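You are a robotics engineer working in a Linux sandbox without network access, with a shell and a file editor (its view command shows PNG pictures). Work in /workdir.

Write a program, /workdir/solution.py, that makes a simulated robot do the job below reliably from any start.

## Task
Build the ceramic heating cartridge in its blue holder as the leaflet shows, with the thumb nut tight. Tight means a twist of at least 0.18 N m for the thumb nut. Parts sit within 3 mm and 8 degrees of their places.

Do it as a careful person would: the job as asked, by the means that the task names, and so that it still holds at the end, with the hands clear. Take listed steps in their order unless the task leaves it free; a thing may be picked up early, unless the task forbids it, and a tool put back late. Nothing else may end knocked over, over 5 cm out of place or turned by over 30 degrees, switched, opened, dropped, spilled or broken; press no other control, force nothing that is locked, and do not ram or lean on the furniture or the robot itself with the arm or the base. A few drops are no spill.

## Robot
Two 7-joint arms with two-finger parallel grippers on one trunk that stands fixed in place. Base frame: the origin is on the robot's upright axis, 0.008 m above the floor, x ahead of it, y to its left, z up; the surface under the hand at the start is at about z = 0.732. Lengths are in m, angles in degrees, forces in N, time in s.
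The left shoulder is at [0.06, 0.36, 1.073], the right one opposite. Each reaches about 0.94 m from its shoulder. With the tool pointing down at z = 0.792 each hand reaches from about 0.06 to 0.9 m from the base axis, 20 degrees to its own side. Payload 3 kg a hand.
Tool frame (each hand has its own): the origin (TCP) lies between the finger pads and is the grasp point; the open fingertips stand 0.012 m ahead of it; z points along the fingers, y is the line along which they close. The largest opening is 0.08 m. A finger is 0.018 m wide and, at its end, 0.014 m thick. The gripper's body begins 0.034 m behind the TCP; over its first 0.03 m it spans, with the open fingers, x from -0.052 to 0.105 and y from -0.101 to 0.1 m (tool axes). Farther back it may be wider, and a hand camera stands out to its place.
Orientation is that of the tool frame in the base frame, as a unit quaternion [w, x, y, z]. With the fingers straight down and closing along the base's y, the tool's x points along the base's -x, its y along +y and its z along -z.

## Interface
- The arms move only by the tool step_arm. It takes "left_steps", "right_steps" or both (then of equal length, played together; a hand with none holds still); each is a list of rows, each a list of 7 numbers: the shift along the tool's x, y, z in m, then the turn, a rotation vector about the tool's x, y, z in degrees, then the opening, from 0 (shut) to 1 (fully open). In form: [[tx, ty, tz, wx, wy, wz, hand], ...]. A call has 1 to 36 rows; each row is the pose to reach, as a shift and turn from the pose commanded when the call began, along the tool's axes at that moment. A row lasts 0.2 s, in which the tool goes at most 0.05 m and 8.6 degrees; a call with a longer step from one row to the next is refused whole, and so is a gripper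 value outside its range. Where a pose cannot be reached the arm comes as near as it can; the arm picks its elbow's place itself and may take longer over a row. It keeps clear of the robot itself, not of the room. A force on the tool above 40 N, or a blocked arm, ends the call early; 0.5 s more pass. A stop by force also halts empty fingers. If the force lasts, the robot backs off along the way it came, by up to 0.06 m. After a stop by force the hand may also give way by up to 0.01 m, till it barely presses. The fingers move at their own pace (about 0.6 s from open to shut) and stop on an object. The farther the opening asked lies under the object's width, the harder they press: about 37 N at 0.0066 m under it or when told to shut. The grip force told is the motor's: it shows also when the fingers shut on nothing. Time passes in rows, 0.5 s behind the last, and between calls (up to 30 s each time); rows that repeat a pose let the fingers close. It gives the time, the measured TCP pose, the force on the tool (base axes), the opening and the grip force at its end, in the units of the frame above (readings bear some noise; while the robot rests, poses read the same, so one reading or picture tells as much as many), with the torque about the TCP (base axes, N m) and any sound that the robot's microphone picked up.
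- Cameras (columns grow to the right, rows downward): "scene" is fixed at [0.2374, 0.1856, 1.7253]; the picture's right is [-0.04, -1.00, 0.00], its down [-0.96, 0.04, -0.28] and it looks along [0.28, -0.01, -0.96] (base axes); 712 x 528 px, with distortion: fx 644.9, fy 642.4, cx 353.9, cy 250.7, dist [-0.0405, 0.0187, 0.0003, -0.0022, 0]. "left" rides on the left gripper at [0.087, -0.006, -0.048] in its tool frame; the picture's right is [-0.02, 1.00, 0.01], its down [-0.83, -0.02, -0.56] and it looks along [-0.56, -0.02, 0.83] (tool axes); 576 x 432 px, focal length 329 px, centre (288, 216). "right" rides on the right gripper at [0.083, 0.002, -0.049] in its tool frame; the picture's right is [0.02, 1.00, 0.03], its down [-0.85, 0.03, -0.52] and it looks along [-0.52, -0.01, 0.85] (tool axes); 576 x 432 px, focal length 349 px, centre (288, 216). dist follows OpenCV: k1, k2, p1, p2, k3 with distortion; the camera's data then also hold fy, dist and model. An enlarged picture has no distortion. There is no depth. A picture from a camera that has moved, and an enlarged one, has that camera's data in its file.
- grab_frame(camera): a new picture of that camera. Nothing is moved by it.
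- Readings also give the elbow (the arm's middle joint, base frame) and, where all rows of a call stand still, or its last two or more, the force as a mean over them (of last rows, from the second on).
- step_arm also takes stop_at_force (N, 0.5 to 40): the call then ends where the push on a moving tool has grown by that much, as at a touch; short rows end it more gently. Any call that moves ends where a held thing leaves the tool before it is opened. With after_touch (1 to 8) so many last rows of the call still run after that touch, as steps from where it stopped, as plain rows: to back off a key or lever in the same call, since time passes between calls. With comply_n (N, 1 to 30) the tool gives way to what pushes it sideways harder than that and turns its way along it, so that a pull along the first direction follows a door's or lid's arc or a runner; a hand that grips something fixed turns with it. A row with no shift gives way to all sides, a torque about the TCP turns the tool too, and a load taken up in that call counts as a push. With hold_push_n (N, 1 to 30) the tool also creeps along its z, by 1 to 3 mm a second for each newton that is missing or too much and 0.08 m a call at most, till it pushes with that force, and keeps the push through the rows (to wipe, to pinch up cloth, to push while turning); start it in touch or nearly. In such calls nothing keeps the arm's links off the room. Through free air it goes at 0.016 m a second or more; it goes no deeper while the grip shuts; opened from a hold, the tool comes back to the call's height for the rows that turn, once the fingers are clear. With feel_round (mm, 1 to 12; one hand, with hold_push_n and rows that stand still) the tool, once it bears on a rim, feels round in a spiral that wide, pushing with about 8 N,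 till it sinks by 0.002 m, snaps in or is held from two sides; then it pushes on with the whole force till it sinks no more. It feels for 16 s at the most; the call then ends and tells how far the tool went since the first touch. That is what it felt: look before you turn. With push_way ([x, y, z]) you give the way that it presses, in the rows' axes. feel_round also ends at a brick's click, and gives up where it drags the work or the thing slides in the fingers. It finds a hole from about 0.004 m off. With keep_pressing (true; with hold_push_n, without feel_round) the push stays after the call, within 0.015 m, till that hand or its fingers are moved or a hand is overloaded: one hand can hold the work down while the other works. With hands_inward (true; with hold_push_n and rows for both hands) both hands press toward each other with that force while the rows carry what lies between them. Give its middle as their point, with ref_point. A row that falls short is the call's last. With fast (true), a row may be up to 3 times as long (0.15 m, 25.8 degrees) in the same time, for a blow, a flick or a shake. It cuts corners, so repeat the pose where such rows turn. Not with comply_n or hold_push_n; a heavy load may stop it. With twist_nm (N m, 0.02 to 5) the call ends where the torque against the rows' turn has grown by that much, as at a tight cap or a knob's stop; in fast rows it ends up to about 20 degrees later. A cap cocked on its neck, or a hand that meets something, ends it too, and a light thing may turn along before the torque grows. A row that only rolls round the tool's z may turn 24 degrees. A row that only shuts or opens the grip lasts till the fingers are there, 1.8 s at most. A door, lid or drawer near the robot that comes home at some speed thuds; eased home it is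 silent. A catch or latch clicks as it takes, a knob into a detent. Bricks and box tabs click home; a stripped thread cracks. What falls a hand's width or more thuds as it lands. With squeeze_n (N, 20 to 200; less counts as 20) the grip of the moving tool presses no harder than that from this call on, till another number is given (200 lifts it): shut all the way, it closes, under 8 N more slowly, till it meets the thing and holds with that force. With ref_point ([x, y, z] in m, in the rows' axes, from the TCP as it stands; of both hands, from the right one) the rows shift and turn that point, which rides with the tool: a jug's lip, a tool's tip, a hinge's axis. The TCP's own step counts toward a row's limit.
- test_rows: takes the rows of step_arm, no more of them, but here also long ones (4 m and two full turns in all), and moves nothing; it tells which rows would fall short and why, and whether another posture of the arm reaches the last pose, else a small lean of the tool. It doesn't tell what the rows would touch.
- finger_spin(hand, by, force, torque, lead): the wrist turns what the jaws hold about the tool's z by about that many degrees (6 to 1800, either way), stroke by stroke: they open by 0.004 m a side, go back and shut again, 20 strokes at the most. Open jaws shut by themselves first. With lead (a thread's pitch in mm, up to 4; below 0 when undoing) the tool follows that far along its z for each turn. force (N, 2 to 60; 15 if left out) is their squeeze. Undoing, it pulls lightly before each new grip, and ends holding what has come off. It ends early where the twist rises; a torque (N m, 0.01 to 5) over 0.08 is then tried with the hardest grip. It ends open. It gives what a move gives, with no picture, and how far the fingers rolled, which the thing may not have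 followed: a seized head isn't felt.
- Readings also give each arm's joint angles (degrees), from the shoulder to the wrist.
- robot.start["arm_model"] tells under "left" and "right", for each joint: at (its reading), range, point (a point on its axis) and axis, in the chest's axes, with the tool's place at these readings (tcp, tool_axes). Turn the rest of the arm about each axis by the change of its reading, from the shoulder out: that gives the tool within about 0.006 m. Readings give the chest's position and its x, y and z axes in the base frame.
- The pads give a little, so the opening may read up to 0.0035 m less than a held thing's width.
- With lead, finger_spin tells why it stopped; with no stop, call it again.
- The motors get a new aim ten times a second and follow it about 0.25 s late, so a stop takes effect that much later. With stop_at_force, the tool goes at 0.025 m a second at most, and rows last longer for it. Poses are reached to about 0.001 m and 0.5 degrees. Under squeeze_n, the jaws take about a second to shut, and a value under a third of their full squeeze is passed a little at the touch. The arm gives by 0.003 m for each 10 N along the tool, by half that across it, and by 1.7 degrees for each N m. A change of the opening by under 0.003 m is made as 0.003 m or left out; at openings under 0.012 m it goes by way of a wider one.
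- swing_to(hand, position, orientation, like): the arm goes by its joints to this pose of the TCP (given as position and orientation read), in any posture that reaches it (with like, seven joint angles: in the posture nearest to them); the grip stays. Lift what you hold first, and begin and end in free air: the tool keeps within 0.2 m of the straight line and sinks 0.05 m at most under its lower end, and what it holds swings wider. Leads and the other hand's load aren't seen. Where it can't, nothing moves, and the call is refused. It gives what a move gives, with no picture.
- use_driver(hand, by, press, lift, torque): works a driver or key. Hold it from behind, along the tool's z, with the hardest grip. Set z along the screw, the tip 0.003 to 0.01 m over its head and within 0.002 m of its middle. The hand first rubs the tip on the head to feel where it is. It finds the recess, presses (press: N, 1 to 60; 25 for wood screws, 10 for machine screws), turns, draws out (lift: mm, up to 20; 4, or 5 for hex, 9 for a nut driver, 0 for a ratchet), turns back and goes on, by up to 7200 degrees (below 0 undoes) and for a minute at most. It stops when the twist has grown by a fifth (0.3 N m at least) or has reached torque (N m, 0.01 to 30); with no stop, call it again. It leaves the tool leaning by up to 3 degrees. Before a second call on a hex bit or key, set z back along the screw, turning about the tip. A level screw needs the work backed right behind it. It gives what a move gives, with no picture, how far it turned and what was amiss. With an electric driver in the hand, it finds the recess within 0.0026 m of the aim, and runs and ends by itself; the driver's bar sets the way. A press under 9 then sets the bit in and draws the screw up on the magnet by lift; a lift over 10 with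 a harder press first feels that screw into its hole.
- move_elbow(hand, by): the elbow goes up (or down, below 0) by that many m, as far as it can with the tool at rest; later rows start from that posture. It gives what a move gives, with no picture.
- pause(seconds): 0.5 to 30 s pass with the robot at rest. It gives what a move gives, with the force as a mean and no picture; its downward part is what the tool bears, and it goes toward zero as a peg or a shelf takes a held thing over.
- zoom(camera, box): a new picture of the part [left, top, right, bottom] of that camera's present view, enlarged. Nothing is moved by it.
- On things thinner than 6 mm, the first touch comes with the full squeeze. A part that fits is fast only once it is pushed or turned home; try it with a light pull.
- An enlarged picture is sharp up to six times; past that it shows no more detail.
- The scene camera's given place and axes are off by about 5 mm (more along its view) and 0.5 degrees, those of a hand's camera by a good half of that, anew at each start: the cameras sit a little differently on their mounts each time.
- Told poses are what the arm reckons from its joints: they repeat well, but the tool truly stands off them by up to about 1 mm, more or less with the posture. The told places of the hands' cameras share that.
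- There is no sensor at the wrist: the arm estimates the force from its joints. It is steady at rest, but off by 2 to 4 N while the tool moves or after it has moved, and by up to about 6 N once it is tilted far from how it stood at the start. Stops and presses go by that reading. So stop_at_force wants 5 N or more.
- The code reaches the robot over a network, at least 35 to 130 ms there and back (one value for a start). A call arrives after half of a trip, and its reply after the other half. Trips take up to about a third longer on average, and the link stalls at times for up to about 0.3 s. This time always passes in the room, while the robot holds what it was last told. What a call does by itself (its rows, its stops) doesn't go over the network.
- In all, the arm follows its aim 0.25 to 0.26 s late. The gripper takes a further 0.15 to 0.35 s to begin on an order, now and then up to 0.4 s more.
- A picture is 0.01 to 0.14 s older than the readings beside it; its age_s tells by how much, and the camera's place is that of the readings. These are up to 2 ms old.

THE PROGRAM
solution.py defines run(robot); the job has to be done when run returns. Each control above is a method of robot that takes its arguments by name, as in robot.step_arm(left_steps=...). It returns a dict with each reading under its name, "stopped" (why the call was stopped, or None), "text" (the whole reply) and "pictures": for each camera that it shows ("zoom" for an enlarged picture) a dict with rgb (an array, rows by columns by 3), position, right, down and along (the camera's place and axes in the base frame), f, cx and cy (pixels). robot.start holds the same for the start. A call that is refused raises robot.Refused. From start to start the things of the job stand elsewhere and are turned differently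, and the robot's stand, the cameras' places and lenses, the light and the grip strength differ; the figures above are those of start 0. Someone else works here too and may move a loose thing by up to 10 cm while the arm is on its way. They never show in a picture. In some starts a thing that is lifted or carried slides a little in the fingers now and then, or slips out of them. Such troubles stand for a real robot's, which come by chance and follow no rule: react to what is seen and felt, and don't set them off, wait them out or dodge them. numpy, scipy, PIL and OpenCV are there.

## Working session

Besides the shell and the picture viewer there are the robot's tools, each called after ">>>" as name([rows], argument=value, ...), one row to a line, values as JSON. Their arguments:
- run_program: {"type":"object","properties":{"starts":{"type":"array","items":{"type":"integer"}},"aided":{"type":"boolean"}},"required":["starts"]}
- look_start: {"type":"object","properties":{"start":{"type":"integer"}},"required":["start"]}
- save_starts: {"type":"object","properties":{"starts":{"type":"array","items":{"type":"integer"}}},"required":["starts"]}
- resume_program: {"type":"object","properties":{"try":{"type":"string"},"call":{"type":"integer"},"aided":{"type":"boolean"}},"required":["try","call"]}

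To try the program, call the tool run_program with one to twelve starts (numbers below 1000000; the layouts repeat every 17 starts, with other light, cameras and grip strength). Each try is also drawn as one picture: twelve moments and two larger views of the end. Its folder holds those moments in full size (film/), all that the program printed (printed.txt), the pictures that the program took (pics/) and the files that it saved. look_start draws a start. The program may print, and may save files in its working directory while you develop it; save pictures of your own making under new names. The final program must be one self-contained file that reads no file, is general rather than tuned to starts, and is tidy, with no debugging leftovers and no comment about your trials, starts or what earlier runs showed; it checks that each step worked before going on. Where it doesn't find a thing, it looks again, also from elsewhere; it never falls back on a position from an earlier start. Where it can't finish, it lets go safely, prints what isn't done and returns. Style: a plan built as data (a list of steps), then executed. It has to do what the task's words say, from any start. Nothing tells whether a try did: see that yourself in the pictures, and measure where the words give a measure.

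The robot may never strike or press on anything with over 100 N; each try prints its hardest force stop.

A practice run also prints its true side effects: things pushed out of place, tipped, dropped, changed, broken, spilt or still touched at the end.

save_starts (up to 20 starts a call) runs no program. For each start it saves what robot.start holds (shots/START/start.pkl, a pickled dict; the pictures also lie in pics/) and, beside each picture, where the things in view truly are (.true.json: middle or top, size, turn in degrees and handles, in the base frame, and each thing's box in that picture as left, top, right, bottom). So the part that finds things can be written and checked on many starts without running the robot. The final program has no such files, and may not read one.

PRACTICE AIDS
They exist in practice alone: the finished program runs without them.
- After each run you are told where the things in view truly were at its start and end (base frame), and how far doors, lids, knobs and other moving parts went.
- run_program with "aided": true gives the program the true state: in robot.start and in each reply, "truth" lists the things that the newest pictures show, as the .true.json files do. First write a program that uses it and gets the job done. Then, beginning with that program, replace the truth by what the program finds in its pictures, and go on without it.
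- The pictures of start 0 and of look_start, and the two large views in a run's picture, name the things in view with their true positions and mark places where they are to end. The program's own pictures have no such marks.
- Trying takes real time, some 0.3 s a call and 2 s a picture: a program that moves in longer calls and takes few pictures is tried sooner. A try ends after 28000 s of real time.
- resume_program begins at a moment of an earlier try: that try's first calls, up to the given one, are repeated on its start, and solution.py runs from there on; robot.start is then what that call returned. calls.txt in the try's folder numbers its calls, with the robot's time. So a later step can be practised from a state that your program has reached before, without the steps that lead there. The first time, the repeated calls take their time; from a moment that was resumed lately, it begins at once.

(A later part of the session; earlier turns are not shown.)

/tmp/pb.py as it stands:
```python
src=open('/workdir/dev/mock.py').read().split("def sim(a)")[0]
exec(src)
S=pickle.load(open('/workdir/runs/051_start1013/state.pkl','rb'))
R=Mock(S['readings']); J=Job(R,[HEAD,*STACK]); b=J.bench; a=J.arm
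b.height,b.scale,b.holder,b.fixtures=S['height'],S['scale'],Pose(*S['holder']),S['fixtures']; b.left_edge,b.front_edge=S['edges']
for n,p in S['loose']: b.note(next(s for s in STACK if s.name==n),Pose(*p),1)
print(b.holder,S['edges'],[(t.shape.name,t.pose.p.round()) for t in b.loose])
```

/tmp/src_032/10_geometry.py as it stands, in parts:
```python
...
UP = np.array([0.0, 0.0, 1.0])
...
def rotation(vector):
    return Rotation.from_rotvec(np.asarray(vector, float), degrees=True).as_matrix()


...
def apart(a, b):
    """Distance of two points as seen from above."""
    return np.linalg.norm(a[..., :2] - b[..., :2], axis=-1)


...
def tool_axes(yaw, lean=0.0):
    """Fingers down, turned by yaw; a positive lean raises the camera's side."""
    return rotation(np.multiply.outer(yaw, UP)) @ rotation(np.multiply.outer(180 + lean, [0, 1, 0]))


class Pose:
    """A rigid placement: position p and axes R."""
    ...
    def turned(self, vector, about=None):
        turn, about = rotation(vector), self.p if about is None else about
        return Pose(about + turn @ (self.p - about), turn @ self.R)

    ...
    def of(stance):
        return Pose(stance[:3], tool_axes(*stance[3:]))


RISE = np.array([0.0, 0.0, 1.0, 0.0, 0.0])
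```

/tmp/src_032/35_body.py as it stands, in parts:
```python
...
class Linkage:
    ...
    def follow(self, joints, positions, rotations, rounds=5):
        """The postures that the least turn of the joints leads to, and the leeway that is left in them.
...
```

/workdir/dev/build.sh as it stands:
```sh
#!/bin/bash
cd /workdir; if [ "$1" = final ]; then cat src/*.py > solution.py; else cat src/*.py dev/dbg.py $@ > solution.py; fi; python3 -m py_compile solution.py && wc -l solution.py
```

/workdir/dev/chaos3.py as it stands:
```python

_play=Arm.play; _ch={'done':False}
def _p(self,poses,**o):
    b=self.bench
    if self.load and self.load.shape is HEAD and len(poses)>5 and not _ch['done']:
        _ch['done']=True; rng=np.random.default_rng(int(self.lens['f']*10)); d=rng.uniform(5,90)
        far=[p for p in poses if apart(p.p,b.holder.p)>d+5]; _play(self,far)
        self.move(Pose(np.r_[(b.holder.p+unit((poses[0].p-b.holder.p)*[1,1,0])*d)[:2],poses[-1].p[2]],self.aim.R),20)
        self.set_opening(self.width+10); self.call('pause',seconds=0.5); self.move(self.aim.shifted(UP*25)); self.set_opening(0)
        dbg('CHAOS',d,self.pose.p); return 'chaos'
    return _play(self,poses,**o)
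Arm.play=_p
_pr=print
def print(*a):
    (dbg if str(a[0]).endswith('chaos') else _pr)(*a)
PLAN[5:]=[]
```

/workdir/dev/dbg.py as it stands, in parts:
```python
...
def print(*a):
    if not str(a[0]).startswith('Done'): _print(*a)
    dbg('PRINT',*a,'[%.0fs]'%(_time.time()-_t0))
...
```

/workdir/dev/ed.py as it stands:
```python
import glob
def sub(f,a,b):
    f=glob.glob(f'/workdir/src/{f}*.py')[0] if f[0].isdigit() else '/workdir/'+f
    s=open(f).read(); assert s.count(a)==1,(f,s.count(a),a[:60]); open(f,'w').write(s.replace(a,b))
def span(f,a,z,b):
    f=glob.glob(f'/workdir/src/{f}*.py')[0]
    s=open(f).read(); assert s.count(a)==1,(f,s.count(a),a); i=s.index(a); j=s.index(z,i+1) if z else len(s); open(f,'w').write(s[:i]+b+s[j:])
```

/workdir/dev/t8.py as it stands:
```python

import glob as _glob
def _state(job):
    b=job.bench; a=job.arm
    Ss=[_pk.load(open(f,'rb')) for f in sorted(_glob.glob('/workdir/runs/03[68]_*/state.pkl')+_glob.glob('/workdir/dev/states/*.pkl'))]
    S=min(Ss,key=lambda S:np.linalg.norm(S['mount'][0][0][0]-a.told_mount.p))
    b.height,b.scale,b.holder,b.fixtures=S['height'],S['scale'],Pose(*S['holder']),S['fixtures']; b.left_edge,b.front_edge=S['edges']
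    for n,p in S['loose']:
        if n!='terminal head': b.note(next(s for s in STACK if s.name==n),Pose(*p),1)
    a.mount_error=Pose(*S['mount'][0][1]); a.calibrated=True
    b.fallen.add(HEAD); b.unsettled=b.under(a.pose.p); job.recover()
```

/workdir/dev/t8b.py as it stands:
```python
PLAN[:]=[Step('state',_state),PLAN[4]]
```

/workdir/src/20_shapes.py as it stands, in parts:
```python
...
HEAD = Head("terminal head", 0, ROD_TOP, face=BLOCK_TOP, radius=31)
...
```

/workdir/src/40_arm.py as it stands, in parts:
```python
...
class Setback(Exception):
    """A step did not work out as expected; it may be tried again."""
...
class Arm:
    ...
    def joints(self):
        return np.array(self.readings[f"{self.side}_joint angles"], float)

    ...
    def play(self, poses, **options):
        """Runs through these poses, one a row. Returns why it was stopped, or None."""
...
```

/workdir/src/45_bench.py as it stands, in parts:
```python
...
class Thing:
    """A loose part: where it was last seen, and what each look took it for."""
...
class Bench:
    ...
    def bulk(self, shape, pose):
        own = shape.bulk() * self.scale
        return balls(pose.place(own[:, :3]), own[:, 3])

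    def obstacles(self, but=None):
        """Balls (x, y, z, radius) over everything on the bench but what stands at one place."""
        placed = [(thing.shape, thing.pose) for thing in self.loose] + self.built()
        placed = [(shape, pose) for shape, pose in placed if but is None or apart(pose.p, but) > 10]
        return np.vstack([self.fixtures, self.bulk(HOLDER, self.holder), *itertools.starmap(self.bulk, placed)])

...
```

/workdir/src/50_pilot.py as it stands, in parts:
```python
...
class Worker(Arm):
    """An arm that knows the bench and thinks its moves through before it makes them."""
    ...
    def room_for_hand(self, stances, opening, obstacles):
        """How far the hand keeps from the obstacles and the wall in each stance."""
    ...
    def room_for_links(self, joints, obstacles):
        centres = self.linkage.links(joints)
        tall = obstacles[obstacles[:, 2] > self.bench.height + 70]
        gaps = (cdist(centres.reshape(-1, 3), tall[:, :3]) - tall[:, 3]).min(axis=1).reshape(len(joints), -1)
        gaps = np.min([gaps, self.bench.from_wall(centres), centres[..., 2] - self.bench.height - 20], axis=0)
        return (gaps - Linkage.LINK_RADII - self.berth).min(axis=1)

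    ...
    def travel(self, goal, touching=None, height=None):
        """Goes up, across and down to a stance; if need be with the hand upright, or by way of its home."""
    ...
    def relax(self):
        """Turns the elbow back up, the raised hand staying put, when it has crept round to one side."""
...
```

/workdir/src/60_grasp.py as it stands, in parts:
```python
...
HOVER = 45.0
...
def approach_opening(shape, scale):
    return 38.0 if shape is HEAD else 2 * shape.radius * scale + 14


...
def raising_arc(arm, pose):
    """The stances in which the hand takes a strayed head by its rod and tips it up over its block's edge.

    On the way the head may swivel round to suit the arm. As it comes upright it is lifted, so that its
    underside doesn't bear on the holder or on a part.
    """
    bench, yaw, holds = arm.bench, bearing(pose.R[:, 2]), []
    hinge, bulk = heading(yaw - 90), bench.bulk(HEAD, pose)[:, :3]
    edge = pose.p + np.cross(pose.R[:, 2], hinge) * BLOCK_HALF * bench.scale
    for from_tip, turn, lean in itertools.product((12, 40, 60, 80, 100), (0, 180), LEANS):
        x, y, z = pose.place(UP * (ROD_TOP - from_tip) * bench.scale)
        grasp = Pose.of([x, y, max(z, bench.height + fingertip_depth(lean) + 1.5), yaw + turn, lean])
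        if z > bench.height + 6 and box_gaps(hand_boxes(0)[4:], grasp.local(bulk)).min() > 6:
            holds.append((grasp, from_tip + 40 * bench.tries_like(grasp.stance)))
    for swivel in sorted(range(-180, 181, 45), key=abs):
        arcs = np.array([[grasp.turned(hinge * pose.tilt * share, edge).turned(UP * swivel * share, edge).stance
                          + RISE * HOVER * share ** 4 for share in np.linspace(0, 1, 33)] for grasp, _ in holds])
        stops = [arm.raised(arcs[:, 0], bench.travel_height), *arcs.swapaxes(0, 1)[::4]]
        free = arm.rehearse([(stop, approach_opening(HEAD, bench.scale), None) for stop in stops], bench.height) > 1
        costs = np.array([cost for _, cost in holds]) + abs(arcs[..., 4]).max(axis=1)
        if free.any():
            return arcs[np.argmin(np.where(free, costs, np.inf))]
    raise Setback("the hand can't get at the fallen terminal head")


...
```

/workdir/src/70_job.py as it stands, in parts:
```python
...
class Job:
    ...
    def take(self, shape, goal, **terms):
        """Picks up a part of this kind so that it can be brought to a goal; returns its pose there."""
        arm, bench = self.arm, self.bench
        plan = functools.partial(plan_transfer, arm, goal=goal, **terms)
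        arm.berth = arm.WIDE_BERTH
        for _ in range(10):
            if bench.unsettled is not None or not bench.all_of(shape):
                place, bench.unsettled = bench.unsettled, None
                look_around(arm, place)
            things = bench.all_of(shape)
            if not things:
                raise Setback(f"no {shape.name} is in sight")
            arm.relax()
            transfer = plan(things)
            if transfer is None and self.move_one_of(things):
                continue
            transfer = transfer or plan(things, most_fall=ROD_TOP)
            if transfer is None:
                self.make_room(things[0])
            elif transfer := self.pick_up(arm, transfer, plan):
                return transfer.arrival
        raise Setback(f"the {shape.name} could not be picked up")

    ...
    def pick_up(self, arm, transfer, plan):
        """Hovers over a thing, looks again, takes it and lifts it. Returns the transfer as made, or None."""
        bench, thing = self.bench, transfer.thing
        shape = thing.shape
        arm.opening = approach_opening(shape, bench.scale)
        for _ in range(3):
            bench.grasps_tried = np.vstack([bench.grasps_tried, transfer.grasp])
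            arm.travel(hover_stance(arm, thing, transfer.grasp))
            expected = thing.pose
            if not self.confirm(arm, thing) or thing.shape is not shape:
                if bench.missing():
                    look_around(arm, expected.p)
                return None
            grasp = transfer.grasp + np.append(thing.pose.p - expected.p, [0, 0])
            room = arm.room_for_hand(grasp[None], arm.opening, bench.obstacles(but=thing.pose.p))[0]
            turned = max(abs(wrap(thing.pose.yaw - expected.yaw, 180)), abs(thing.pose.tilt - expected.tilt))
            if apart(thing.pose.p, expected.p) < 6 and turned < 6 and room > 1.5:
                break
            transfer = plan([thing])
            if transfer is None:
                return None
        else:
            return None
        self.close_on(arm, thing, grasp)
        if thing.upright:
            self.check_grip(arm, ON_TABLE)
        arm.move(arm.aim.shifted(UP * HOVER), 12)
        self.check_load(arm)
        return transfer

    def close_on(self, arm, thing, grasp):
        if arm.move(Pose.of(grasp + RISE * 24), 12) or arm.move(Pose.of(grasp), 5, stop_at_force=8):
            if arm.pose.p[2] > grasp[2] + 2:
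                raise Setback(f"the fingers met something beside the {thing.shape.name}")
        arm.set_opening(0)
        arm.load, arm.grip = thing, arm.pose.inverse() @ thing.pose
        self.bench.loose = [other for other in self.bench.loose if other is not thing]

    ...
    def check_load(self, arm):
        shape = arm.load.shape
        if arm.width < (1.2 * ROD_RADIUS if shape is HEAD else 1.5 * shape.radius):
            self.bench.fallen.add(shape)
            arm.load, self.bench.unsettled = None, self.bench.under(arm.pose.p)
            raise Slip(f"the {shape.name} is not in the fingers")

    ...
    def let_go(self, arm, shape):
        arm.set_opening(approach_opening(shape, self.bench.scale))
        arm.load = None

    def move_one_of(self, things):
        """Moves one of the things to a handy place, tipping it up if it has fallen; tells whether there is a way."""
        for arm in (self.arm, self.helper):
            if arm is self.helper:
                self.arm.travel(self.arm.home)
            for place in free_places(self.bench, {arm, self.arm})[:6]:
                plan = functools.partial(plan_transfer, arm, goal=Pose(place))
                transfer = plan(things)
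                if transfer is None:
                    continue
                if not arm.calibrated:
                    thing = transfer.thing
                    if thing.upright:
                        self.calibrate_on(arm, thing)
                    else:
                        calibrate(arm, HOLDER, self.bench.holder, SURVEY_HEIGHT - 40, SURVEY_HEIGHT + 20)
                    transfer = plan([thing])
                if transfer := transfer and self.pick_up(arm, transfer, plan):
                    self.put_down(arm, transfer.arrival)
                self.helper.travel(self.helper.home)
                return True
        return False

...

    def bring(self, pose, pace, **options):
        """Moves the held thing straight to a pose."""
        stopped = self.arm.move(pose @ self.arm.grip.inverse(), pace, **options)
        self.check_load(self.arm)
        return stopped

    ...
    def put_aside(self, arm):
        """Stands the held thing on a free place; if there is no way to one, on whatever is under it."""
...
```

>>> resume_program(try="051_start1013", call=137, aided=true)

```text
start 1013: the program ran to its end; ended at 398 s after 310 calls; force stops 0; side effects: none; picture: runs/053_start1013/film.png
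truly, at the start (base frame, m): terminal head middle [0.327, 0.345, 0.857], turned 43.0 degrees; white spacer middle [0.34, 0.171, 0.761], turned -93.0 degrees; white spacer middle [0.595, 0.025, 0.761], turned -44.0 degrees; wound segment middle [0.452, 0.422, 0.761], turned -14.0 degrees; wound segment middle [0.542, 0.398, 0.761], turned 109.0 degrees; wound segment middle [0.668, 0.505, 0.761], turned -81.0 degrees; wound segment middle [0.594, 0.339, 0.761], turned -16.0 degrees; brown end piece middle [0.483, -0.058, 0.759], turned -3.0 degrees; thick washer middle [0.625, 0.298, 0.753], turned 131.0 degrees; thumb nut middle [0.561, -0.059, 0.759], turned -102.0 degrees; cartridge leaflet middle [0.813, 0.122, 0.879], turned -92.0 degrees; copper short element middle [0.769, -0.181, 0.815], turned -85.0 degrees
truly, at the end (base frame, m): terminal head middle [0.319, 0.308, 0.764], turned 69.0 degrees; white spacer middle [0.34, 0.171, 0.761], turned -93.0 degrees; white spacer middle [0.595, 0.025, 0.761], turned -44.0 degrees; wound segment middle [0.452, 0.422, 0.761], turned -14.0 degrees; wound segment middle [0.542, 0.398, 0.761], turned 109.0 degrees; wound segment middle [0.668, 0.505, 0.761], turned -81.0 degrees; wound segment middle [0.594, 0.339, 0.761], turned -16.0 degrees; brown end piece middle [0.483, -0.058, 0.759], turned -3.0 degrees; thick washer middle [0.625, 0.298, 0.753], turned 131.0 degrees; thumb nut middle [0.561, -0.059, 0.759], turned -102.0 degrees; round cover middle [0.699, -0.388, 0.914], turned -85.0 degrees; small boiler middle [0.709, -0.387, 0.824], turned -85.0 degrees; cartridge leaflet middle [0.813, 0.122, 0.879], turned -92.0 degrees
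Trouble with 'seat the terminal head in the holder': the hand can't get at the fallen terminal head
Trouble with 'seat the terminal head in the holder': the hand can't get at the fallen terminal head
Trouble with 'seat the terminal head in the holder': the hand can't get at the fallen terminal head
Trouble with 'seat the terminal head in the holder': the hand can't get at the fallen terminal head
Trouble with 'seat the terminal head in the holder': the hand can't get at the fallen terminal head
Trouble with 'seat the terminal head in the holder': the hand can't get at the fallen terminal head
Not done: seat the terminal head in the holder
```

```bash
cd /workdir && cp src/60_grasp.py /tmp/60_bak.py && python3 - <<'E'
import sys; sys.path.insert(0,'dev')
from ed import *
sub('60','''    for swivel in sorted(range(-180, 181, 45), key=abs):
        arcs = np.array([[grasp.turned(hinge * pose.tilt * share, edge).turned(UP * swivel * share, edge).stance
                          + RISE * HOVER * share ** 4 for share in np.linspace(0, 1, 33)] for grasp, _ in holds])
''','''    shares = [(np.interp(row, (0, 5, 30, 44), (0, 0.25, 0.35, 1)), np.interp(row, (4, 32), (0, 1)))
              for row in range(45)]
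    for swivel in sorted(range(-180, 181, 45), key=abs):
        arcs = np.array([[grasp.turned(hinge * pose.tilt * up, edge).turned(UP * swivel * across, edge).stance
                          + RISE * HOVER * up ** 4 for up, across in shares] for grasp, _ in holds])
''')
E
OMP_NUM_THREADS=1 python3 dev/evraise.py 0 1 2 3; cat >> /tmp/pb.py <<'E'
pose=Pose(np.array([418.8,268.4,777.2]),rotation(UP*158.5)@rotation(np.array([0,96.9,0]))@rotation(UP*90))
print(a.joints)
try: r=raising_arc(a,pose); print(r[0],r[-1])
except Setback as e: print(e)
E
python3 /tmp/pb.py
```

```text
(10, 0) [346. 378. 751.] 298 last resort 0 5s
(12, 0) [415. 227. 738.] 169 the hand can't get at the fallen terminal head 0 6s
(23, 0) [511. 392. 743.] 195 last resort 0 3s
(25, 0) [613. 262. 727.] 81 the hand can't get at the fallen terminal head 0 2s
(10, 1) [300. 333. 751.] 257 the hand can't get at the fallen terminal head 0 2s
(16, 1) [681.  69. 734.] 338 the hand can't get at the fallen terminal head 0 3s
(24, 1) [721. 214. 747.] 64 the hand can't get at the fallen terminal head 0 1s
(26, 1) [511. 457. 749.] 45 the hand can't get at the fallen terminal head 0 1s
(10, 2) [361. 275. 751.] 149 the hand can't get at the fallen terminal head 0 1s
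(12, 2) [420. 254. 738.] 174 the hand can't get at the fallen terminal head 0 1s
(16, 2) [728.  97. 734.] 37 the hand can't get at the fallen terminal head 0 3s
(20, 2) [653. 392. 750.] 323 the hand can't get at the fallen terminal head 0 4s
(24, 2) [675. 238. 747.] 221 last resort 0 4s
(11, 3) [415. 572. 743.] 40 the hand can't get at the fallen terminal head 0 1s
(10, 3) [453. 276. 751.] 242 last resort 0 4s
(12, 3) [409. 246. 738.] 202 the hand can't get at the fallen terminal head 0 4s
(16, 3) [743. 140. 734.] 286 the hand can't get at the fallen terminal head 0 1s
(15, 3) [621. 527. 744.] 115 the hand can't get at the fallen terminal head 0 3s
(20, 3) [621. 302. 750.] 73 last resort 0 3s
Counter({'ok': 49, "the hand can't get at the fallen terminal head": 14, 'last resort': 5})
<[509.7  226.35 749.04] yaw 95.3 z [0. 0. 1.]> (np.float64(348.0), np.float64(300.0)) [('wound segment', array([668., 504., 749.])), ('wound segment', array([453., 421., 749.])), ('white spacer', array([341., 171., 749.])), ('brown end piece', array([483., -58., 749.])), ('thumb nut', array([561., -59., 749.])), ('white spacer', array([595.,  26., 749.])), ('thick washer', array([625., 297., 749.])), ('wound segment', array([594., 339., 749.])), ('wound segment', array([543., 398., 749.]))]
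[ 21.4 -22.7   0.4 143.5  11.3  61.4  76.2]
the hand can't get at the fallen terminal head
```

```bash
cd /workdir && cp /tmp/60_bak.py src/60_grasp.py && cat >> /tmp/pb.py <<'E'
_r=Worker.rehearse
def rr(self,stops,h=None):
    print([ (_r(self,stops[:k+1],h)>1).sum() for k in range(len(stops))])
    if not hasattr(self,'x'):
        self.x=1; O=np.vstack([b.obstacles(),self.partner.bulk()])
        for g in stops[1][0]:
            q,l=self.linkage.follow(self.joints[None],g[None,:3],tool_axes(g[3:4],g[4:5]),30)
            print(g.round(),q.round(),l.round(),self.room_for_links(q,O).round(),self.room_for_hand(g[None],38,O).round())
    return _r(self,stops,h)
Worker.rehearse=rr
try: r=raising_arc(a,pose); print(r[0],r[-1])
except Setback as e: print(e)
print(b.fixtures[apart(b.fixtures,pose.p)<330].round())
E
python3 /tmp/pb.py | sed 's/np.int64//g' | cut -c1-200 | tail -n +4 | head -90
```

```text
[(0), (0), (0), (0), (0), (0), (0), (0), (0), (0)]
[259. 331. 765. 158.  45.] [[ -6. -70. 164. 174. 164.  34. 119.]] [-99.] [35.] [79.]
[259. 331. 765. 158.  30.] [[-33. -58. 145. 174. 164.  50. 102.]] [-99.] [18.] [89.]
[259. 331. 764. 158.  15.] [[-151.  -11.  164.  169.  163.   14.   11.]] [-99.] [80.] [102.]
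[259. 331. 763. 158.  -0.] [[-71. -35. 119. 174. 110.  33.  98.]] [-3.] [83.] [83.]
[259. 331. 764. 158. -10.] [[-107.  -15.  141.  174.   72.   12.  119.]] [-99.] [82.] [76.]
[259. 331. 765. -22.  30.] [[ 46.  12. -30. 169.   4.  31. -11.]] [2.] [66.] [63.]
[259. 331. 764. -22.  15.] [[ 45.   8. -28. 174.  12.  10. -18.]] [-99.] [91.] [79.]
[259. 331. 763. -22.  -0.] [[ -20.   16.    7.  166. -125.    2.   90.]] [5.] [23.] [96.]
[259. 331. 764. -22. -10.] [[-164.  -11. -164.  168. -164.    8. -188.]] [-99.] [86.] [108.]
[259. 331. 765. -22. -20.] [[-164.   -7. -164.  174. -164.   21. -182.]] [-99.] [79.] [98.]
[279. 323. 765. 158.  30.] [[-38. -63. 139. 174. 164.  54. 101.]] [-99.] [31.] [98.]
[279. 323. 764. 158.  15.] [[-40. -64. 125. 174. 140.  59. 111.]] [-99.] [60.] [89.]
[279. 323. 763. 158.  -0.] [[-30.  24.  53. 174.  63. -22. 117.]] [-99.] [50.] [78.]
[279. 323. 765. -22.  30.] [[ 44.  13. -28. 165.   5.  33. -11.]] [6.] [66.] [45.]
[279. 323. 764. -22.  15.] [[ 43.   9. -26. 174.  13.  12. -18.]] [-99.] [81.] [62.]
[279. 323. 763. -22.  -0.] [[ 41.  18. -44. 174. -48. -17.  24.]] [-99.] [90.] [78.]
[279. 323. 764. -22. -10.] [[-25.  22.  34. 174.  16. -33. -30.]] [-99.] [40.] [86.]
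[279. 323. 765. -22. -20.] [[-164.   -9. -164.  171. -164.   18. -182.]] [-99.] [80.] [93.]
[299. 316. 765. 158.  30.] [[ 125.  -56. -138.  174.    8.  -33.  119.]] [-99.] [-121.] [80.]
[299. 316. 764. 158.  15.] [[ 36.  14. -17. 162. 158.  11.  21.]] [3.] [80.] [70.]
[299. 316. 763. 158.  -0.] [[-18.  20.  43. 172.  64. -15. 119.]] [-3.] [83.] [59.]
[299. 316. 764. -22.  15.] [[ 41.  10. -24. 171.  12.  15. -16.]] [-0.] [80.] [48.]
[299. 316. 763. -22.  -0.] [[ 27.  14. -25. 174. -30. -12.  11.]] [-99.] [89.] [59.]
[299. 316. 764. -22. -10.] [[ 15.  19. -10. 174. -11. -31.  -5.]] [-99.] [97.] [66.]
[299. 316. 765. -22. -20.] [[-15.  32.  18. 174.   3. -33. -24.]] [-99.] [43.] [74.]
[319. 308. 765. 158.  30.] [[ 127.  -55. -135.  174.   12.  -33.  119.]] [-99.] [-110.] [62.]
[319. 308. 764. 158.  15.] [[-46.  42.  56. 174.  39. -33. 119.]] [-99.] [-42.] [52.]
[319. 308. 764. 158.  -0.] [[  0.  16.  27. 169.  66.  -8. 119.]] [-3.] [84.] [42.]
[319. 308. 765. 158. -20.] [[103.  50. -67. 159.  70.  54. 119.]] [-99.] [76.] [26.]
[319. 308. 764. -22.  15.] [[ 36.  11. -20. 168.   9.  17. -14.]] [3.] [80.] [32.]
[319. 308. 764. -22.  -0.] [[ 20.  14. -17. 174. -28.  -8.  10.]] [-99.] [85.] [42.]
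[319. 308. 764. -22. -10.] [[ 29.  21. -24. 174. -23. -29.   7.]] [-99.] [88.] [49.]
[319. 308. 765. -22. -20.] [[ -4.  29.  10. 174.  -2. -33. -16.]] [-99.] [55.] [55.]
[(0), (0), (0), (0), (0), (0), (0), (0), (0), (0)]
[(0), (0), (0), (0), (0), (0), (0), (0), (0), (0)]
[(0), (0), (0), (0), (0), (0), (0), (0), (0), (0)]
[(0), (0), (0), (0), (0), (0), (0), (0), (0), (0)]
[(0), (0), (0), (0), (0), (0), (0), (0), (0), (0)]
[(0), (0), (0), (0), (0), (0), (0), (0), (0), (0)]
[(0), (0), (0), (0), (0), (0), (0), (0), (0), (0)]
[(0), (0), (0), (0), (0), (0), (0), (0), (0), (0)]
the hand can't get at the fallen terminal head
[[719. 137. 749.   5.]
 [726. 150. 755.   5.]
 [725. 162. 755.   5.]
 [723. 174. 749.   5.]
 [722. 186. 749.   5.]
 [721. 198. 749.   5.]
 [731. 175. 761.   6.]
 [730. 187. 761.   6.]
 [729. 198. 761.   6.]
 [728. 210. 755.   5.]
 [727. 222. 755.   5.]
 [726. 234. 749.   5.]
 [725. 246. 749.   5.]
 [724. 258. 749.   5.]
 [738. 187. 773.   6.]
 [737. 199. 773.   6.]
 [736. 211. 767.   6.]
 [735. 223. 767.   6.]
 [734. 235. 761.   6.]
 [733. 247. 761.   6.]
 [732. 259. 761.   6.]
 [731. 271. 755.   5.]
 [729. 283. 755.   5.]
 [728. 295. 749.   5.]
 [727. 307. 749.   5.]
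 [743. 224. 778.   7.]
 [742. 236. 773.   6.]
 [741. 248. 773.   6.]
 [740. 260. 773.   6.]
 [739. 272. 767.   6.]
 [737. 284. 767.   6.]
 [736. 296. 761.   6.]
 [735. 307. 761.   6.]
 [734. 319. 755.   5.]
 [733. 331. 749.   5.]
 [748. 260. 784.   7.]
 [746. 272. 778.   7.]
 [745. 284. 778.   7.]
 [744. 296. 773.   6.]
 [743. 308. 773.   6.]
 [742. 320. 767.   6.]
 [741. 332. 761.   6.]]
```

```bash
cd /workdir && python3 - <<'E'
import sys; sys.path.insert(0,'dev')
from ed import *
sub('60','''    raise Setback("the hand can't get at the fallen terminal head")
''','''    return None
''')
sub('60','''and tips it up over its block's edge.
''','''and tips it up over its block's edge, or None.
''')
sub('70','''        for arm in (self.arm, self.helper):
            if arm is self.helper:
                self.arm.travel(self.arm.home)
            for place in''','''        for arm in self.either_arm():
            for place in''')
sub('70','''    def move_one_of(self, things):
''','''    def either_arm(self):
        """The arm that builds; then, with that one out of the way, the helper."""
        yield self.arm
        self.arm.travel(self.arm.home)
        yield self.helper

    def move_one_of(self, things):
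''')
span('70','''            arm.relax()
            grasp, *arc = raising_arc''','    def bring(','''            self.raise_head(pose)

    def raise_head(self, pose):
        bench = self.bench
        for arm in self.either_arm():
            arm.relax()
            arc = raising_arc(arm, pose)
            if arc is not None:
                break
        else:
            raise Setback("neither hand can get at the fallen terminal head")
        bench.grasps_tried = np.vstack([bench.grasps_tried, arc[0]])
        arm.opening = approach_opening(HEAD, bench.scale)
        arm.travel(arc[0] + RISE * HOVER)
        self.close_on(arm, Thing(pose, HEAD), arc[0])
        if arm.play([Pose.of(stance) for stance in arc[1:]], stop_at_force=15):
            self.let_go(arm, HEAD)
            raise Setback("the terminal head would not come up")
        self.check_load(arm)
        self.put_aside(arm)
        self.helper.travel(self.helper.home)

''')
E
OMP_NUM_THREADS=1 python3 dev/evraise.py 0 1 2 3; dev/build.sh dev/t8.py dev/t8b.py
```

```text
(10, 0) [346. 378. 751.] 298 last resort 0 5s
(12, 0) [415. 227. 738.] 169 neither hand can get at the fallen terminal head 0 7s
(23, 0) [511. 392. 743.] 195 last resort 0 3s
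(25, 0) [613. 262. 727.] 81 neither hand can get at the fallen terminal head 0 3s
(16, 1) [681.  69. 734.] 338 neither hand can get at the fallen terminal head 0 3s
(18, 1) [457. 315. 740.] 316 last resort 0 1s
(24, 1) [721. 214. 747.] 64 neither hand can get at the fallen terminal head 0 2s
(26, 1) [511. 457. 749.] 45 neither hand can get at the fallen terminal head 0 2s
(10, 2) [361. 275. 751.] 149 neither hand can get at the fallen terminal head 0 3s
(12, 2) [420. 254. 738.] 174 neither hand can get at the fallen terminal head 0 3s
(16, 2) [728.  97. 734.] 37 neither hand can get at the fallen terminal head 0 3s
(24, 2) [675. 238. 747.] 221 last resort 0 4s
(10, 3) [453. 276. 751.] 242 last resort 0 4s
(11, 3) [415. 572. 743.] 40 neither hand can get at the fallen terminal head 0 2s
(12, 3) [409. 246. 738.] 202 neither hand can get at the fallen terminal head 0 5s
(15, 3) [621. 527. 744.] 115 neither hand can get at the fallen terminal head 0 4s
(16, 3) [743. 140. 734.] 286 neither hand can get at the fallen terminal head 0 2s
(20, 3) [621. 302. 750.] 73 last resort 0 3s
Counter({'ok': 50, 'neither hand can get at the fallen terminal head': 12, 'last resort': 6})
2153 solution.py
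```

>>> resume_program(try="051_start1013", call=137, aided=true)

```text
start 1013: the program ran to its end; ended at 186 s after 14 calls; force stops 0; side effects: none; picture: runs/054_start1013/film.png
truly, at the start (base frame, m): terminal head middle [0.327, 0.345, 0.857], turned 43.0 degrees; white spacer middle [0.34, 0.171, 0.761], turned -93.0 degrees; white spacer middle [0.595, 0.025, 0.761], turned -44.0 degrees; wound segment middle [0.452, 0.422, 0.761], turned -14.0 degrees; wound segment middle [0.542, 0.398, 0.761], turned 109.0 degrees; wound segment middle [0.668, 0.505, 0.761], turned -81.0 degrees; wound segment middle [0.594, 0.339, 0.761], turned -16.0 degrees; brown end piece middle [0.483, -0.058, 0.759], turned -3.0 degrees; thick washer middle [0.625, 0.298, 0.753], turned 131.0 degrees; thumb nut middle [0.561, -0.059, 0.759], turned -102.0 degrees; cartridge leaflet middle [0.813, 0.122, 0.879], turned -92.0 degrees; copper short element middle [0.769, -0.181, 0.815], turned -85.0 degrees
truly, at the end (base frame, m): terminal head middle [0.319, 0.308, 0.764], turned 69.0 degrees; white spacer middle [0.34, 0.171, 0.761], turned -93.0 degrees; white spacer middle [0.595, 0.025, 0.761], turned -44.0 degrees; wound segment middle [0.452, 0.422, 0.761], turned -14.0 degrees; wound segment middle [0.542, 0.398, 0.761], turned 109.0 degrees; wound segment middle [0.668, 0.505, 0.761], turned -81.0 degrees; wound segment middle [0.594, 0.339, 0.761], turned -16.0 degrees; brown end piece middle [0.483, -0.058, 0.759], turned -3.0 degrees; thick washer middle [0.625, 0.298, 0.753], turned 131.0 degrees; thumb nut middle [0.561, -0.059, 0.759], turned -102.0 degrees; round cover middle [0.699, -0.388, 0.914], turned -85.0 degrees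; small boiler middle [0.709, -0.387, 0.824], turned -85.0 degrees; cartridge leaflet middle [0.813, 0.122, 0.879], turned -92.0 degrees
Traceback (most recent call last):
  File "solution.py", line 2133, in run
    try: _run(_Counted(robot))
         ~~~~^^^^^^^^^^^^^^^^^
  File "solution.py", line 2050, in run
    if not carry_out(job, step, robot.Refused):
           ~~~~~~~~~^^^^^^^^^^^^^^^^^^^^^^^^^^
  File "solution.py", line 2036, in carry_out
    step.action(job, *step.arguments)
    ~~~~~~~~~~~^^^^^^^^^^^^^^^^^^^^^^
  File "solution.py", line 1801, in seat_head
    self.stand_head_up()
    ~~~~~~~~~~~~~~~~~~^^
  File "solution.py", line 1747, in stand_head_up
    self.raise_head(pose)
    ~~~~~~~~~~~~~~~^^^^^^
  File "solution.py", line 1753, in raise_head
    arc = raising_arc(arm, pose)
  File "solution.py", line 2105, in g
    t=_time.time(); r=f(*a,**k); dbg(' ',name.upper(),show(r,*a),'(%.1fs)'%(_time.time()-t)); return r
                                                      ~~~~^^^^^^
  File "solution.py", line 2137, in <lambda>
    _wrap('raising_arc',lambda r,*a:(r[0],r[-1]))
                                     ~^^^
TypeError: 'NoneType' object is not subscriptable
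```

```bash
cd /workdir && cp /tmp/60_bak.py src/60_grasp.py && python3 - <<'E'
import sys; sys.path.insert(0,'dev')
from ed import *
sub('70','''        for arm in self.either_arm():
            for place in''','''        for arm in (self.arm, self.helper):
            if arm is self.helper:
                self.arm.travel(self.arm.home)
            for place in''')
span('70','    def either_arm','    def move_one_of','')
span('70','''            self.raise_head(pose)
''','    def bring(','''            arm.relax()
            grasp, *arc = raising_arc(arm, pose)
            bench.grasps_tried = np.vstack([bench.grasps_tried, grasp])
            arm.opening = approach_opening(HEAD, bench.scale)
            arm.travel(grasp + RISE * HOVER)
            self.close_on(arm, Thing(pose, HEAD), grasp)
            if arm.play([Pose.of(stance) for stance in arc], stop_at_force=15):
                self.let_go(arm, HEAD)
                raise Setback("the terminal head would not come up")
            self.check_load(arm)
            self.put_aside(arm)

''')
E
sed -n 66,94p src/60_grasp.py; dev/build.sh dev/chaos3.py
```

```text
def raising_arc(arm, pose):
    """The stances in which the hand takes a strayed head by its rod and tips it up over its block's edge.

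    On the way the head may swivel round to suit the arm. As it comes upright it is lifted, so that its
    underside doesn't bear on the holder or on a part.
    """
    bench, yaw, holds = arm.bench, bearing(pose.R[:, 2]), []
    hinge, bulk = heading(yaw - 90), bench.bulk(HEAD, pose)[:, :3]
    edge = pose.p + np.cross(pose.R[:, 2], hinge) * BLOCK_HALF * bench.scale
    for from_tip, turn, lean in itertools.product((12, 40, 60, 80, 100), (0, 180), LEANS):
        x, y, z = pose.place(UP * (ROD_TOP - from_tip) * bench.scale)
        grasp = Pose.of([x, y, max(z, bench.height + fingertip_depth(lean) + 1.5), yaw + turn, lean])
        if z > bench.height + 6 and box_gaps(hand_boxes(0)[4:], grasp.local(bulk)).min() > 6:
            holds.append((grasp, from_tip + 40 * bench.tries_like(grasp.stance)))
    for swivel in sorted(range(-180, 181, 45), key=abs):
        arcs = np.array([[grasp.turned(hinge * pose.tilt * share, edge).turned(UP * swivel * share, edge).stance
                          + RISE * HOVER * share ** 4 for share in np.linspace(0, 1, 33)] for grasp, _ in holds])
        stops = [arm.raised(arcs[:, 0], bench.travel_height), *arcs.swapaxes(0, 1)[::4]]
        free = arm.rehearse([(stop, approach_opening(HEAD, bench.scale), None) for stop in stops], bench.height) > 1
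        costs = np.array([cost for _, cost in holds]) + abs(arcs[..., 4]).max(axis=1)
        if free.any():
            return arcs[np.argmin(np.where(free, costs, np.inf))]
    raise Setback("the hand can't get at the fallen terminal head")


def awkwardness(arm, thing, grasp):
    """What speaks against a grasp: its lean, the wrist's turn, a poor view of the held thing, earlier tries."""
2143 solution.py
```

>>> run_program(starts=[1019,1020,1021,1022,1023,1024,1025,1026], aided=true)

```text
start 1019: the program ran to its end; ended at 303 s after 266 calls; force stops 0; side effects: none; picture: runs/055_start1019/film.png
truly, at the start (base frame, m): terminal head middle [0.775, 0.107, 0.834], turned 85.0 degrees; white spacer middle [0.636, 0.204, 0.746], turned -118.0 degrees; white spacer middle [0.402, 0.006, 0.746], turned 81.0 degrees; wound segment middle [0.6, -0.057, 0.746], turned 14.0 degrees; wound segment middle [0.523, 0.101, 0.746], turned 127.0 degrees; wound segment middle [0.799, -0.183, 0.746], turned -45.0 degrees; wound segment middle [0.457, 0.15, 0.746], turned -34.0 degrees; brown end piece middle [0.723, 0.026, 0.745], turned 140.0 degrees; thick washer middle [0.507, -0.144, 0.74], turned 65.0 degrees; thumb nut middle [0.582, 0.337, 0.745], turned 164.0 degrees; copper short element middle [0.771, -0.384, 0.803], turned -98.0 degrees; round cover middle [0.653, -0.569, 0.905], turned -98.0 degrees; small boiler middle [0.664, -0.571, 0.813], turned -98.0 degrees
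truly, at the end (base frame, m): terminal head middle [0.616, 0.072, 0.842], turned 82.0 degrees; white spacer middle [0.636, 0.204, 0.746], turned -118.0 degrees; white spacer middle [0.402, 0.006, 0.746], turned 81.0 degrees; wound segment middle [0.6, -0.057, 0.746], turned 14.0 degrees; wound segment middle [0.523, 0.101, 0.746], turned 127.0 degrees; wound segment middle [0.799, -0.183, 0.746], turned -45.0 degrees; wound segment middle [0.457, 0.15, 0.746], turned -34.0 degrees; brown end piece middle [0.662, -0.016, 0.745], turned 141.0 degrees; thick washer middle [0.507, -0.144, 0.74], turned 65.0 degrees; thumb nut middle [0.582, 0.337, 0.745], turned 164.0 degrees; round cover middle [0.653, -0.569, 0.905], turned -98.0 degrees; cartridge leaflet middle [0.941, 0.034, 0.859], turned -98.0 degrees; small boiler middle [0.664, -0.571, 0.813], turned -98.0 degrees; copper short element middle [0.771, -0.384, 0.803], turned -98.0 degrees

start 1020: the program ran to its end; ended at 316 s after 273 calls; force stops 0; side effects: none; picture: runs/055_start1020/film.png
truly, at the start (base frame, m): terminal head middle [0.581, 0.374, 0.832], turned 145.0 degrees; white spacer middle [0.455, 0.035, 0.743], turned -6.0 degrees; white spacer middle [0.549, -0.019, 0.743], turned -20.0 degrees; wound segment middle [0.642, 0.276, 0.743], turned -119.0 degrees; wound segment middle [0.456, 0.297, 0.743], turned -61.0 degrees; wound segment middle [0.594, 0.135, 0.743], turned -146.0 degrees; wound segment middle [0.675, 0.063, 0.743], turned 99.0 degrees; brown end piece middle [0.417, 0.139, 0.741], turned 7.0 degrees; thick washer middle [0.763, -0.013, 0.736], turned 139.0 degrees; thumb nut middle [0.679, 0.158, 0.741], turned 83.0 degrees; copper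 short element middle [0.776, -0.208, 0.798], turned -88.0 degrees; round cover middle [0.694, -0.411, 0.898], turned -88.0 degrees
truly, at the end (base frame, m): terminal head middle [0.539, 0.213, 0.841], turned 93.0 degrees; white spacer middle [0.455, 0.035, 0.743], turned -6.0 degrees; white spacer middle [0.549, -0.019, 0.743], turned -20.0 degrees; wound segment middle [0.642, 0.276, 0.743], turned -119.0 degrees; wound segment middle [0.594, 0.135, 0.743], turned -146.0 degrees; wound segment middle [0.675, 0.063, 0.743], turned 99.0 degrees; brown end piece middle [0.417, 0.139, 0.741], turned 7.0 degrees; thick washer middle [0.763, -0.013, 0.736], turned 139.0 degrees; thumb nut middle [0.679, 0.158, 0.741], turned 83.0 degrees; round cover middle [0.694, -0.411, 0.898], turned -88.0 degrees; cartridge leaflet middle [0.851, 0.294, 0.868], turned -84.0 degrees; small boiler middle [0.705, -0.411, 0.808], turned -88.0 degrees

start 1021: the program ran to its end; ended at 290 s after 247 calls; force stops 0; side effects: none; picture: runs/055_start1021/film.png
truly, at the start (base frame, m): terminal head middle [0.488, 0.299, 0.844], turned 32.0 degrees; white spacer middle [0.526, 0.437, 0.749], turned 0.0 degrees; white spacer middle [0.652, 0.352, 0.749], turned -136.0 degrees; wound segment middle [0.445, 0.01, 0.749], turned -142.0 degrees; wound segment middle [0.585, 0.114, 0.749], turned 157.0 degrees; wound segment middle [0.446, 0.42, 0.749], turned -104.0 degrees; wound segment middle [0.631, 0.146, 0.749], turned -117.0 degrees; brown end piece middle [0.588, 0.486, 0.747], turned -3.0 degrees; thick washer middle [0.708, 0.016, 0.742], turned 120.0 degrees; cartridge leaflet middle [0.847, 0.397, 0.88], turned -79.0 degrees; round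 cover middle [0.83, -0.277, 0.904], turned -79.0 degrees; copper short element middle [0.879, -0.063, 0.804], turned -79.0 degrees
truly, at the end (base frame, m): terminal head middle [0.58, 0.317, 0.852], turned -79.0 degrees; white spacer middle [0.526, 0.437, 0.749], turned 0.0 degrees; white spacer middle [0.652, 0.352, 0.749], turned -136.0 degrees; wound segment middle [0.445, 0.01, 0.749], turned -142.0 degrees; wound segment middle [0.585, 0.114, 0.749], turned 157.0 degrees; wound segment middle [0.446, 0.42, 0.749], turned -104.0 degrees; wound segment middle [0.631, 0.146, 0.749], turned -117.0 degrees; brown end piece middle [0.588, 0.486, 0.747], turned -3.0 degrees; thick washer middle [0.708, 0.016, 0.742], turned 120.0 degrees; thumb nut middle [0.356, 0.538, 0.747], turned 14.0 degrees; cartridge leaflet middle [0.847, 0.397, 0.88], turned -79.0 degrees

start 1022: the program ran to its end; ended at 202 s after 190 calls; force stops 0; side effects: none; picture: runs/055_start1022/film.png
truly, at the start (base frame, m): terminal head middle [0.452, 0.193, 0.834], turned 123.0 degrees; white spacer middle [0.613, -0.2, 0.742], turned 119.0 degrees; white spacer middle [0.587, 0.015, 0.742], turned 167.0 degrees; wound segment middle [0.416, 0.141, 0.742], turned 167.0 degrees; wound segment middle [0.494, -0.156, 0.742], turned -136.0 degrees; wound segment middle [0.509, 0.124, 0.742], turned -106.0 degrees; wound segment middle [0.651, 0.437, 0.742], turned 6.0 degrees; brown end piece middle [0.691, 0.251, 0.74], turned -175.0 degrees; thick washer middle [0.691, 0.143, 0.735], turned 58.0 degrees; thumb nut middle [0.683, 0.324, 0.74], turned 81.0 degrees; copper short element middle [0.767, -0.294, 0.796], turned -99.0 degrees
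truly, at the end (base frame, m): terminal head middle [0.617, 0.165, 0.842], turned 81.0 degrees; white spacer middle [0.613, -0.2, 0.742], turned 119.0 degrees; white spacer middle [0.587, 0.015, 0.742], turned 167.0 degrees; wound segment middle [0.416, 0.141, 0.742], turned 167.0 degrees; wound segment middle [0.494, -0.156, 0.742], turned -136.0 degrees; wound segment middle [0.509, 0.124, 0.742], turned -106.0 degrees; wound segment middle [0.651, 0.437, 0.742], turned 6.0 degrees; thick washer middle [0.691, 0.143, 0.735], turned 58.0 degrees; round cover middle [0.647, -0.477, 0.895], turned -99.0 degrees; small boiler middle [0.657, -0.479, 0.806], turned -99.0 degrees; cartridge leaflet middle [0.939, 0.196, 0.871], turned -96.0 degrees; copper short element middle [0.767, -0.294, 0.796], turned -99.0 degrees

start 1023: the program ran to its end; ended at 284 s after 239 calls; force stops 0; side effects: none; picture: runs/055_start1023/film.png
truly, at the start (base frame, m): terminal head middle [0.639, 0.379, 0.841], turned -13.0 degrees; white spacer middle [0.454, 0.081, 0.756], turned -14.0 degrees; white spacer middle [0.691, 0.322, 0.756], turned 24.0 degrees; wound segment middle [0.449, 0.169, 0.756], turned -91.0 degrees; wound segment middle [0.576, -0.037, 0.756], turned 111.0 degrees; wound segment middle [0.717, 0.091, 0.756], turned -148.0 degrees; wound segment middle [0.739, 0.005, 0.756], turned -53.0 degrees; brown end piece middle [0.741, 0.231, 0.755], turned -18.0 degrees; thick washer middle [0.676, 0.184, 0.75], turned -59.0 degrees; thumb nut middle [0.661, 0.074, 0.755], turned -155.0 degrees; copper short element middle [0.804, -0.274, 0.815], turned -94.0 degrees; round cover middle [0.701, -0.468, 0.919], turned -94.0 degrees
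truly, at the end (base frame, m): terminal head middle [0.611, 0.169, 0.848], turned -93.0 degrees; white spacer middle [0.454, 0.081, 0.756], turned -14.0 degrees; white spacer middle [0.691, 0.322, 0.756], turned 24.0 degrees; wound segment middle [0.449, 0.169, 0.756], turned -91.0 degrees; wound segment middle [0.576, -0.037, 0.756], turned 111.0 degrees; wound segment middle [0.717, 0.091, 0.756], turned -148.0 degrees; wound segment middle [0.739, 0.005, 0.756], turned -53.0 degrees; brown end piece middle [0.741, 0.231, 0.755], turned -18.0 degrees; thick washer middle [0.676, 0.184, 0.75], turned -59.0 degrees; thumb nut middle [0.661, 0.074, 0.755], turned -155.0 degrees; round cover middle [0.701, -0.468, 0.919], turned -94.0 degrees; cartridge leaflet middle [0.891, 0.082, 0.873], turned -100.0 degrees; small boiler middle [0.712, -0.469, 0.825], turned -94.0 degrees

start 1024: the program ran to its end; ended at 406 s after 446 calls; force stops 0; side effects: none; picture: runs/055_start1024/film.png
truly, at the start (base frame, m): terminal head middle [0.71, 0.404, 0.832], turned -155.0 degrees; white spacer middle [0.7, 0.234, 0.745], turned 126.0 degrees; white spacer middle [0.576, 0.053, 0.745], turned 150.0 degrees; wound segment middle [0.672, 0.484, 0.745], turned -108.0 degrees; wound segment middle [0.542, 0.466, 0.745], turned -116.0 degrees; wound segment middle [0.594, -0.019, 0.745], turned 168.0 degrees; wound segment middle [0.487, 0.245, 0.745], turned 68.0 degrees; brown end piece middle [0.543, 0.361, 0.743], turned 126.0 degrees; thick washer middle [0.409, 0.075, 0.738], turned 29.0 degrees; thumb nut middle [0.723, 0.096, 0.743], turned 99.0 degrees
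truly, at the end (base frame, m): terminal head middle [0.618, 0.468, 0.751], turned -64.0 degrees; white spacer middle [0.7, 0.234, 0.745], turned 126.0 degrees; white spacer middle [0.576, 0.053, 0.745], turned 150.0 degrees; wound segment middle [0.672, 0.484, 0.745], turned -108.0 degrees; wound segment middle [0.542, 0.466, 0.745], turned -116.0 degrees; wound segment middle [0.594, -0.019, 0.745], turned 168.0 degrees; wound segment middle [0.487, 0.245, 0.745], turned 68.0 degrees; brown end piece middle [0.543, 0.361, 0.743], turned 126.0 degrees; thick washer middle [0.409, 0.075, 0.738], turned 29.0 degrees; thumb nut middle [0.723, 0.096, 0.743], turned 99.0 degrees; round cover middle [0.724, -0.405, 0.901], turned -90.0 degrees; cartridge leaflet middle [0.905, 0.252, 0.876], turned -85.0 degrees; small boiler middle [0.735, -0.405, 0.81], turned -90.0 degrees
Trouble with 'seat the terminal head in the holder': the hand can't get at the fallen terminal head
Trouble with 'seat the terminal head in the holder': the hand can't get at the fallen terminal head
Trouble with 'seat the terminal head in the holder': the hand can't get at the fallen terminal head
Trouble with 'seat the terminal head in the holder': the hand can't get at the fallen terminal head
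Trouble with 'seat the terminal head in the holder': the hand can't get at the fallen terminal head
Not done: seat the terminal head in the holder

start 1025: the program ran to its end; ended at 259 s after 207 calls; force stops 0; side effects: none; picture: runs/055_start1025/film.png
truly, at the start (base frame, m): terminal head middle [0.666, 0.293, 0.845], turned -27.0 degrees; white spacer middle [0.599, 0.028, 0.758], turned 140.0 degrees; white spacer middle [0.472, 0.362, 0.758], turned -71.0 degrees; wound segment middle [0.36, -0.082, 0.758], turned -65.0 degrees; wound segment middle [0.564, -0.033, 0.758], turned -3.0 degrees; wound segment middle [0.566, 0.36, 0.758], turned -144.0 degrees; wound segment middle [0.695, 0.112, 0.758], turned -52.0 degrees; brown end piece middle [0.735, 0.378, 0.756], turned -150.0 degrees; thick washer middle [0.659, -0.043, 0.751], turned 167.0 degrees; thumb nut middle [0.406, 0.13, 0.756], turned 48.0 degrees; copper short element middle [0.762, -0.276, 0.815], turned -96.0 degrees; round cover middle [0.653, -0.467, 0.918], turned -96.0 degrees
truly, at the end (base frame, m): terminal head middle [0.584, 0.173, 0.853], turned -95.0 degrees; white spacer middle [0.599, 0.028, 0.758], turned 140.0 degrees; wound segment middle [0.36, -0.082, 0.758], turned -65.0 degrees; wound segment middle [0.564, -0.033, 0.758], turned -3.0 degrees; wound segment middle [0.695, 0.112, 0.758], turned -52.0 degrees; thick washer middle [0.659, -0.043, 0.751], turned 167.0 degrees; thumb nut middle [0.406, 0.13, 0.756], turned 48.0 degrees; round cover middle [0.653, -0.467, 0.918], turned -96.0 degrees; small boiler middle [0.664, -0.468, 0.825], turned -96.0 degrees; cartridge leaflet middle [0.871, 0.03, 0.872], turned -90.0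 degrees; copper short element middle [0.762, -0.276, 0.815], turned -96.0 degrees

start 1026: the program ran to its end; ended at 340 s after 312 calls; force stops 0; side effects: none; picture: runs/055_start1026/film.png
truly, at the start (base frame, m): terminal head middle [0.517, 0.45, 0.836], turned 70.0 degrees; white spacer middle [0.542, 0.193, 0.746], turned -138.0 degrees; white spacer middle [0.666, 0.256, 0.746], turned 178.0 degrees; wound segment middle [0.457, 0.244, 0.746], turned -128.0 degrees; wound segment middle [0.416, 0.45, 0.746], turned -18.0 degrees; wound segment middle [0.639, 0.026, 0.746], turned -172.0 degrees; wound segment middle [0.598, 0.526, 0.746], turned -32.0 degrees; brown end piece middle [0.814, 0.124, 0.744], turned 5.0 degrees; thick washer middle [0.576, 0.084, 0.739], turned 123.0 degrees; thumb nut middle [0.711, 0.296, 0.744], turned 66.0 degrees; copper short element middle [0.876, -0.029, 0.803], turned -76.0 degrees
truly, at the end (base frame, m): terminal head middle [0.556, 0.333, 0.844], turned 104.0 degrees; white spacer middle [0.542, 0.193, 0.746], turned -138.0 degrees; white spacer middle [0.666, 0.256, 0.746], turned 178.0 degrees; wound segment middle [0.416, 0.45, 0.746], turned -18.0 degrees; wound segment middle [0.639, 0.026, 0.746], turned -172.0 degrees; wound segment middle [0.598, 0.526, 0.746], turned -32.0 degrees; brown end piece middle [0.814, 0.124, 0.744], turned 5.0 degrees; thick washer middle [0.576, 0.084, 0.739], turned 123.0 degrees; thumb nut middle [0.711, 0.296, 0.744], turned 66.0 degrees; cartridge leaflet middle [0.869, 0.421, 0.862], turned -82.0 degrees
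Trouble with 'seat the terminal head in the holder': the terminal head would not come up
Trouble with 'seat the terminal head in the holder': the terminal head is not in the fingers
```

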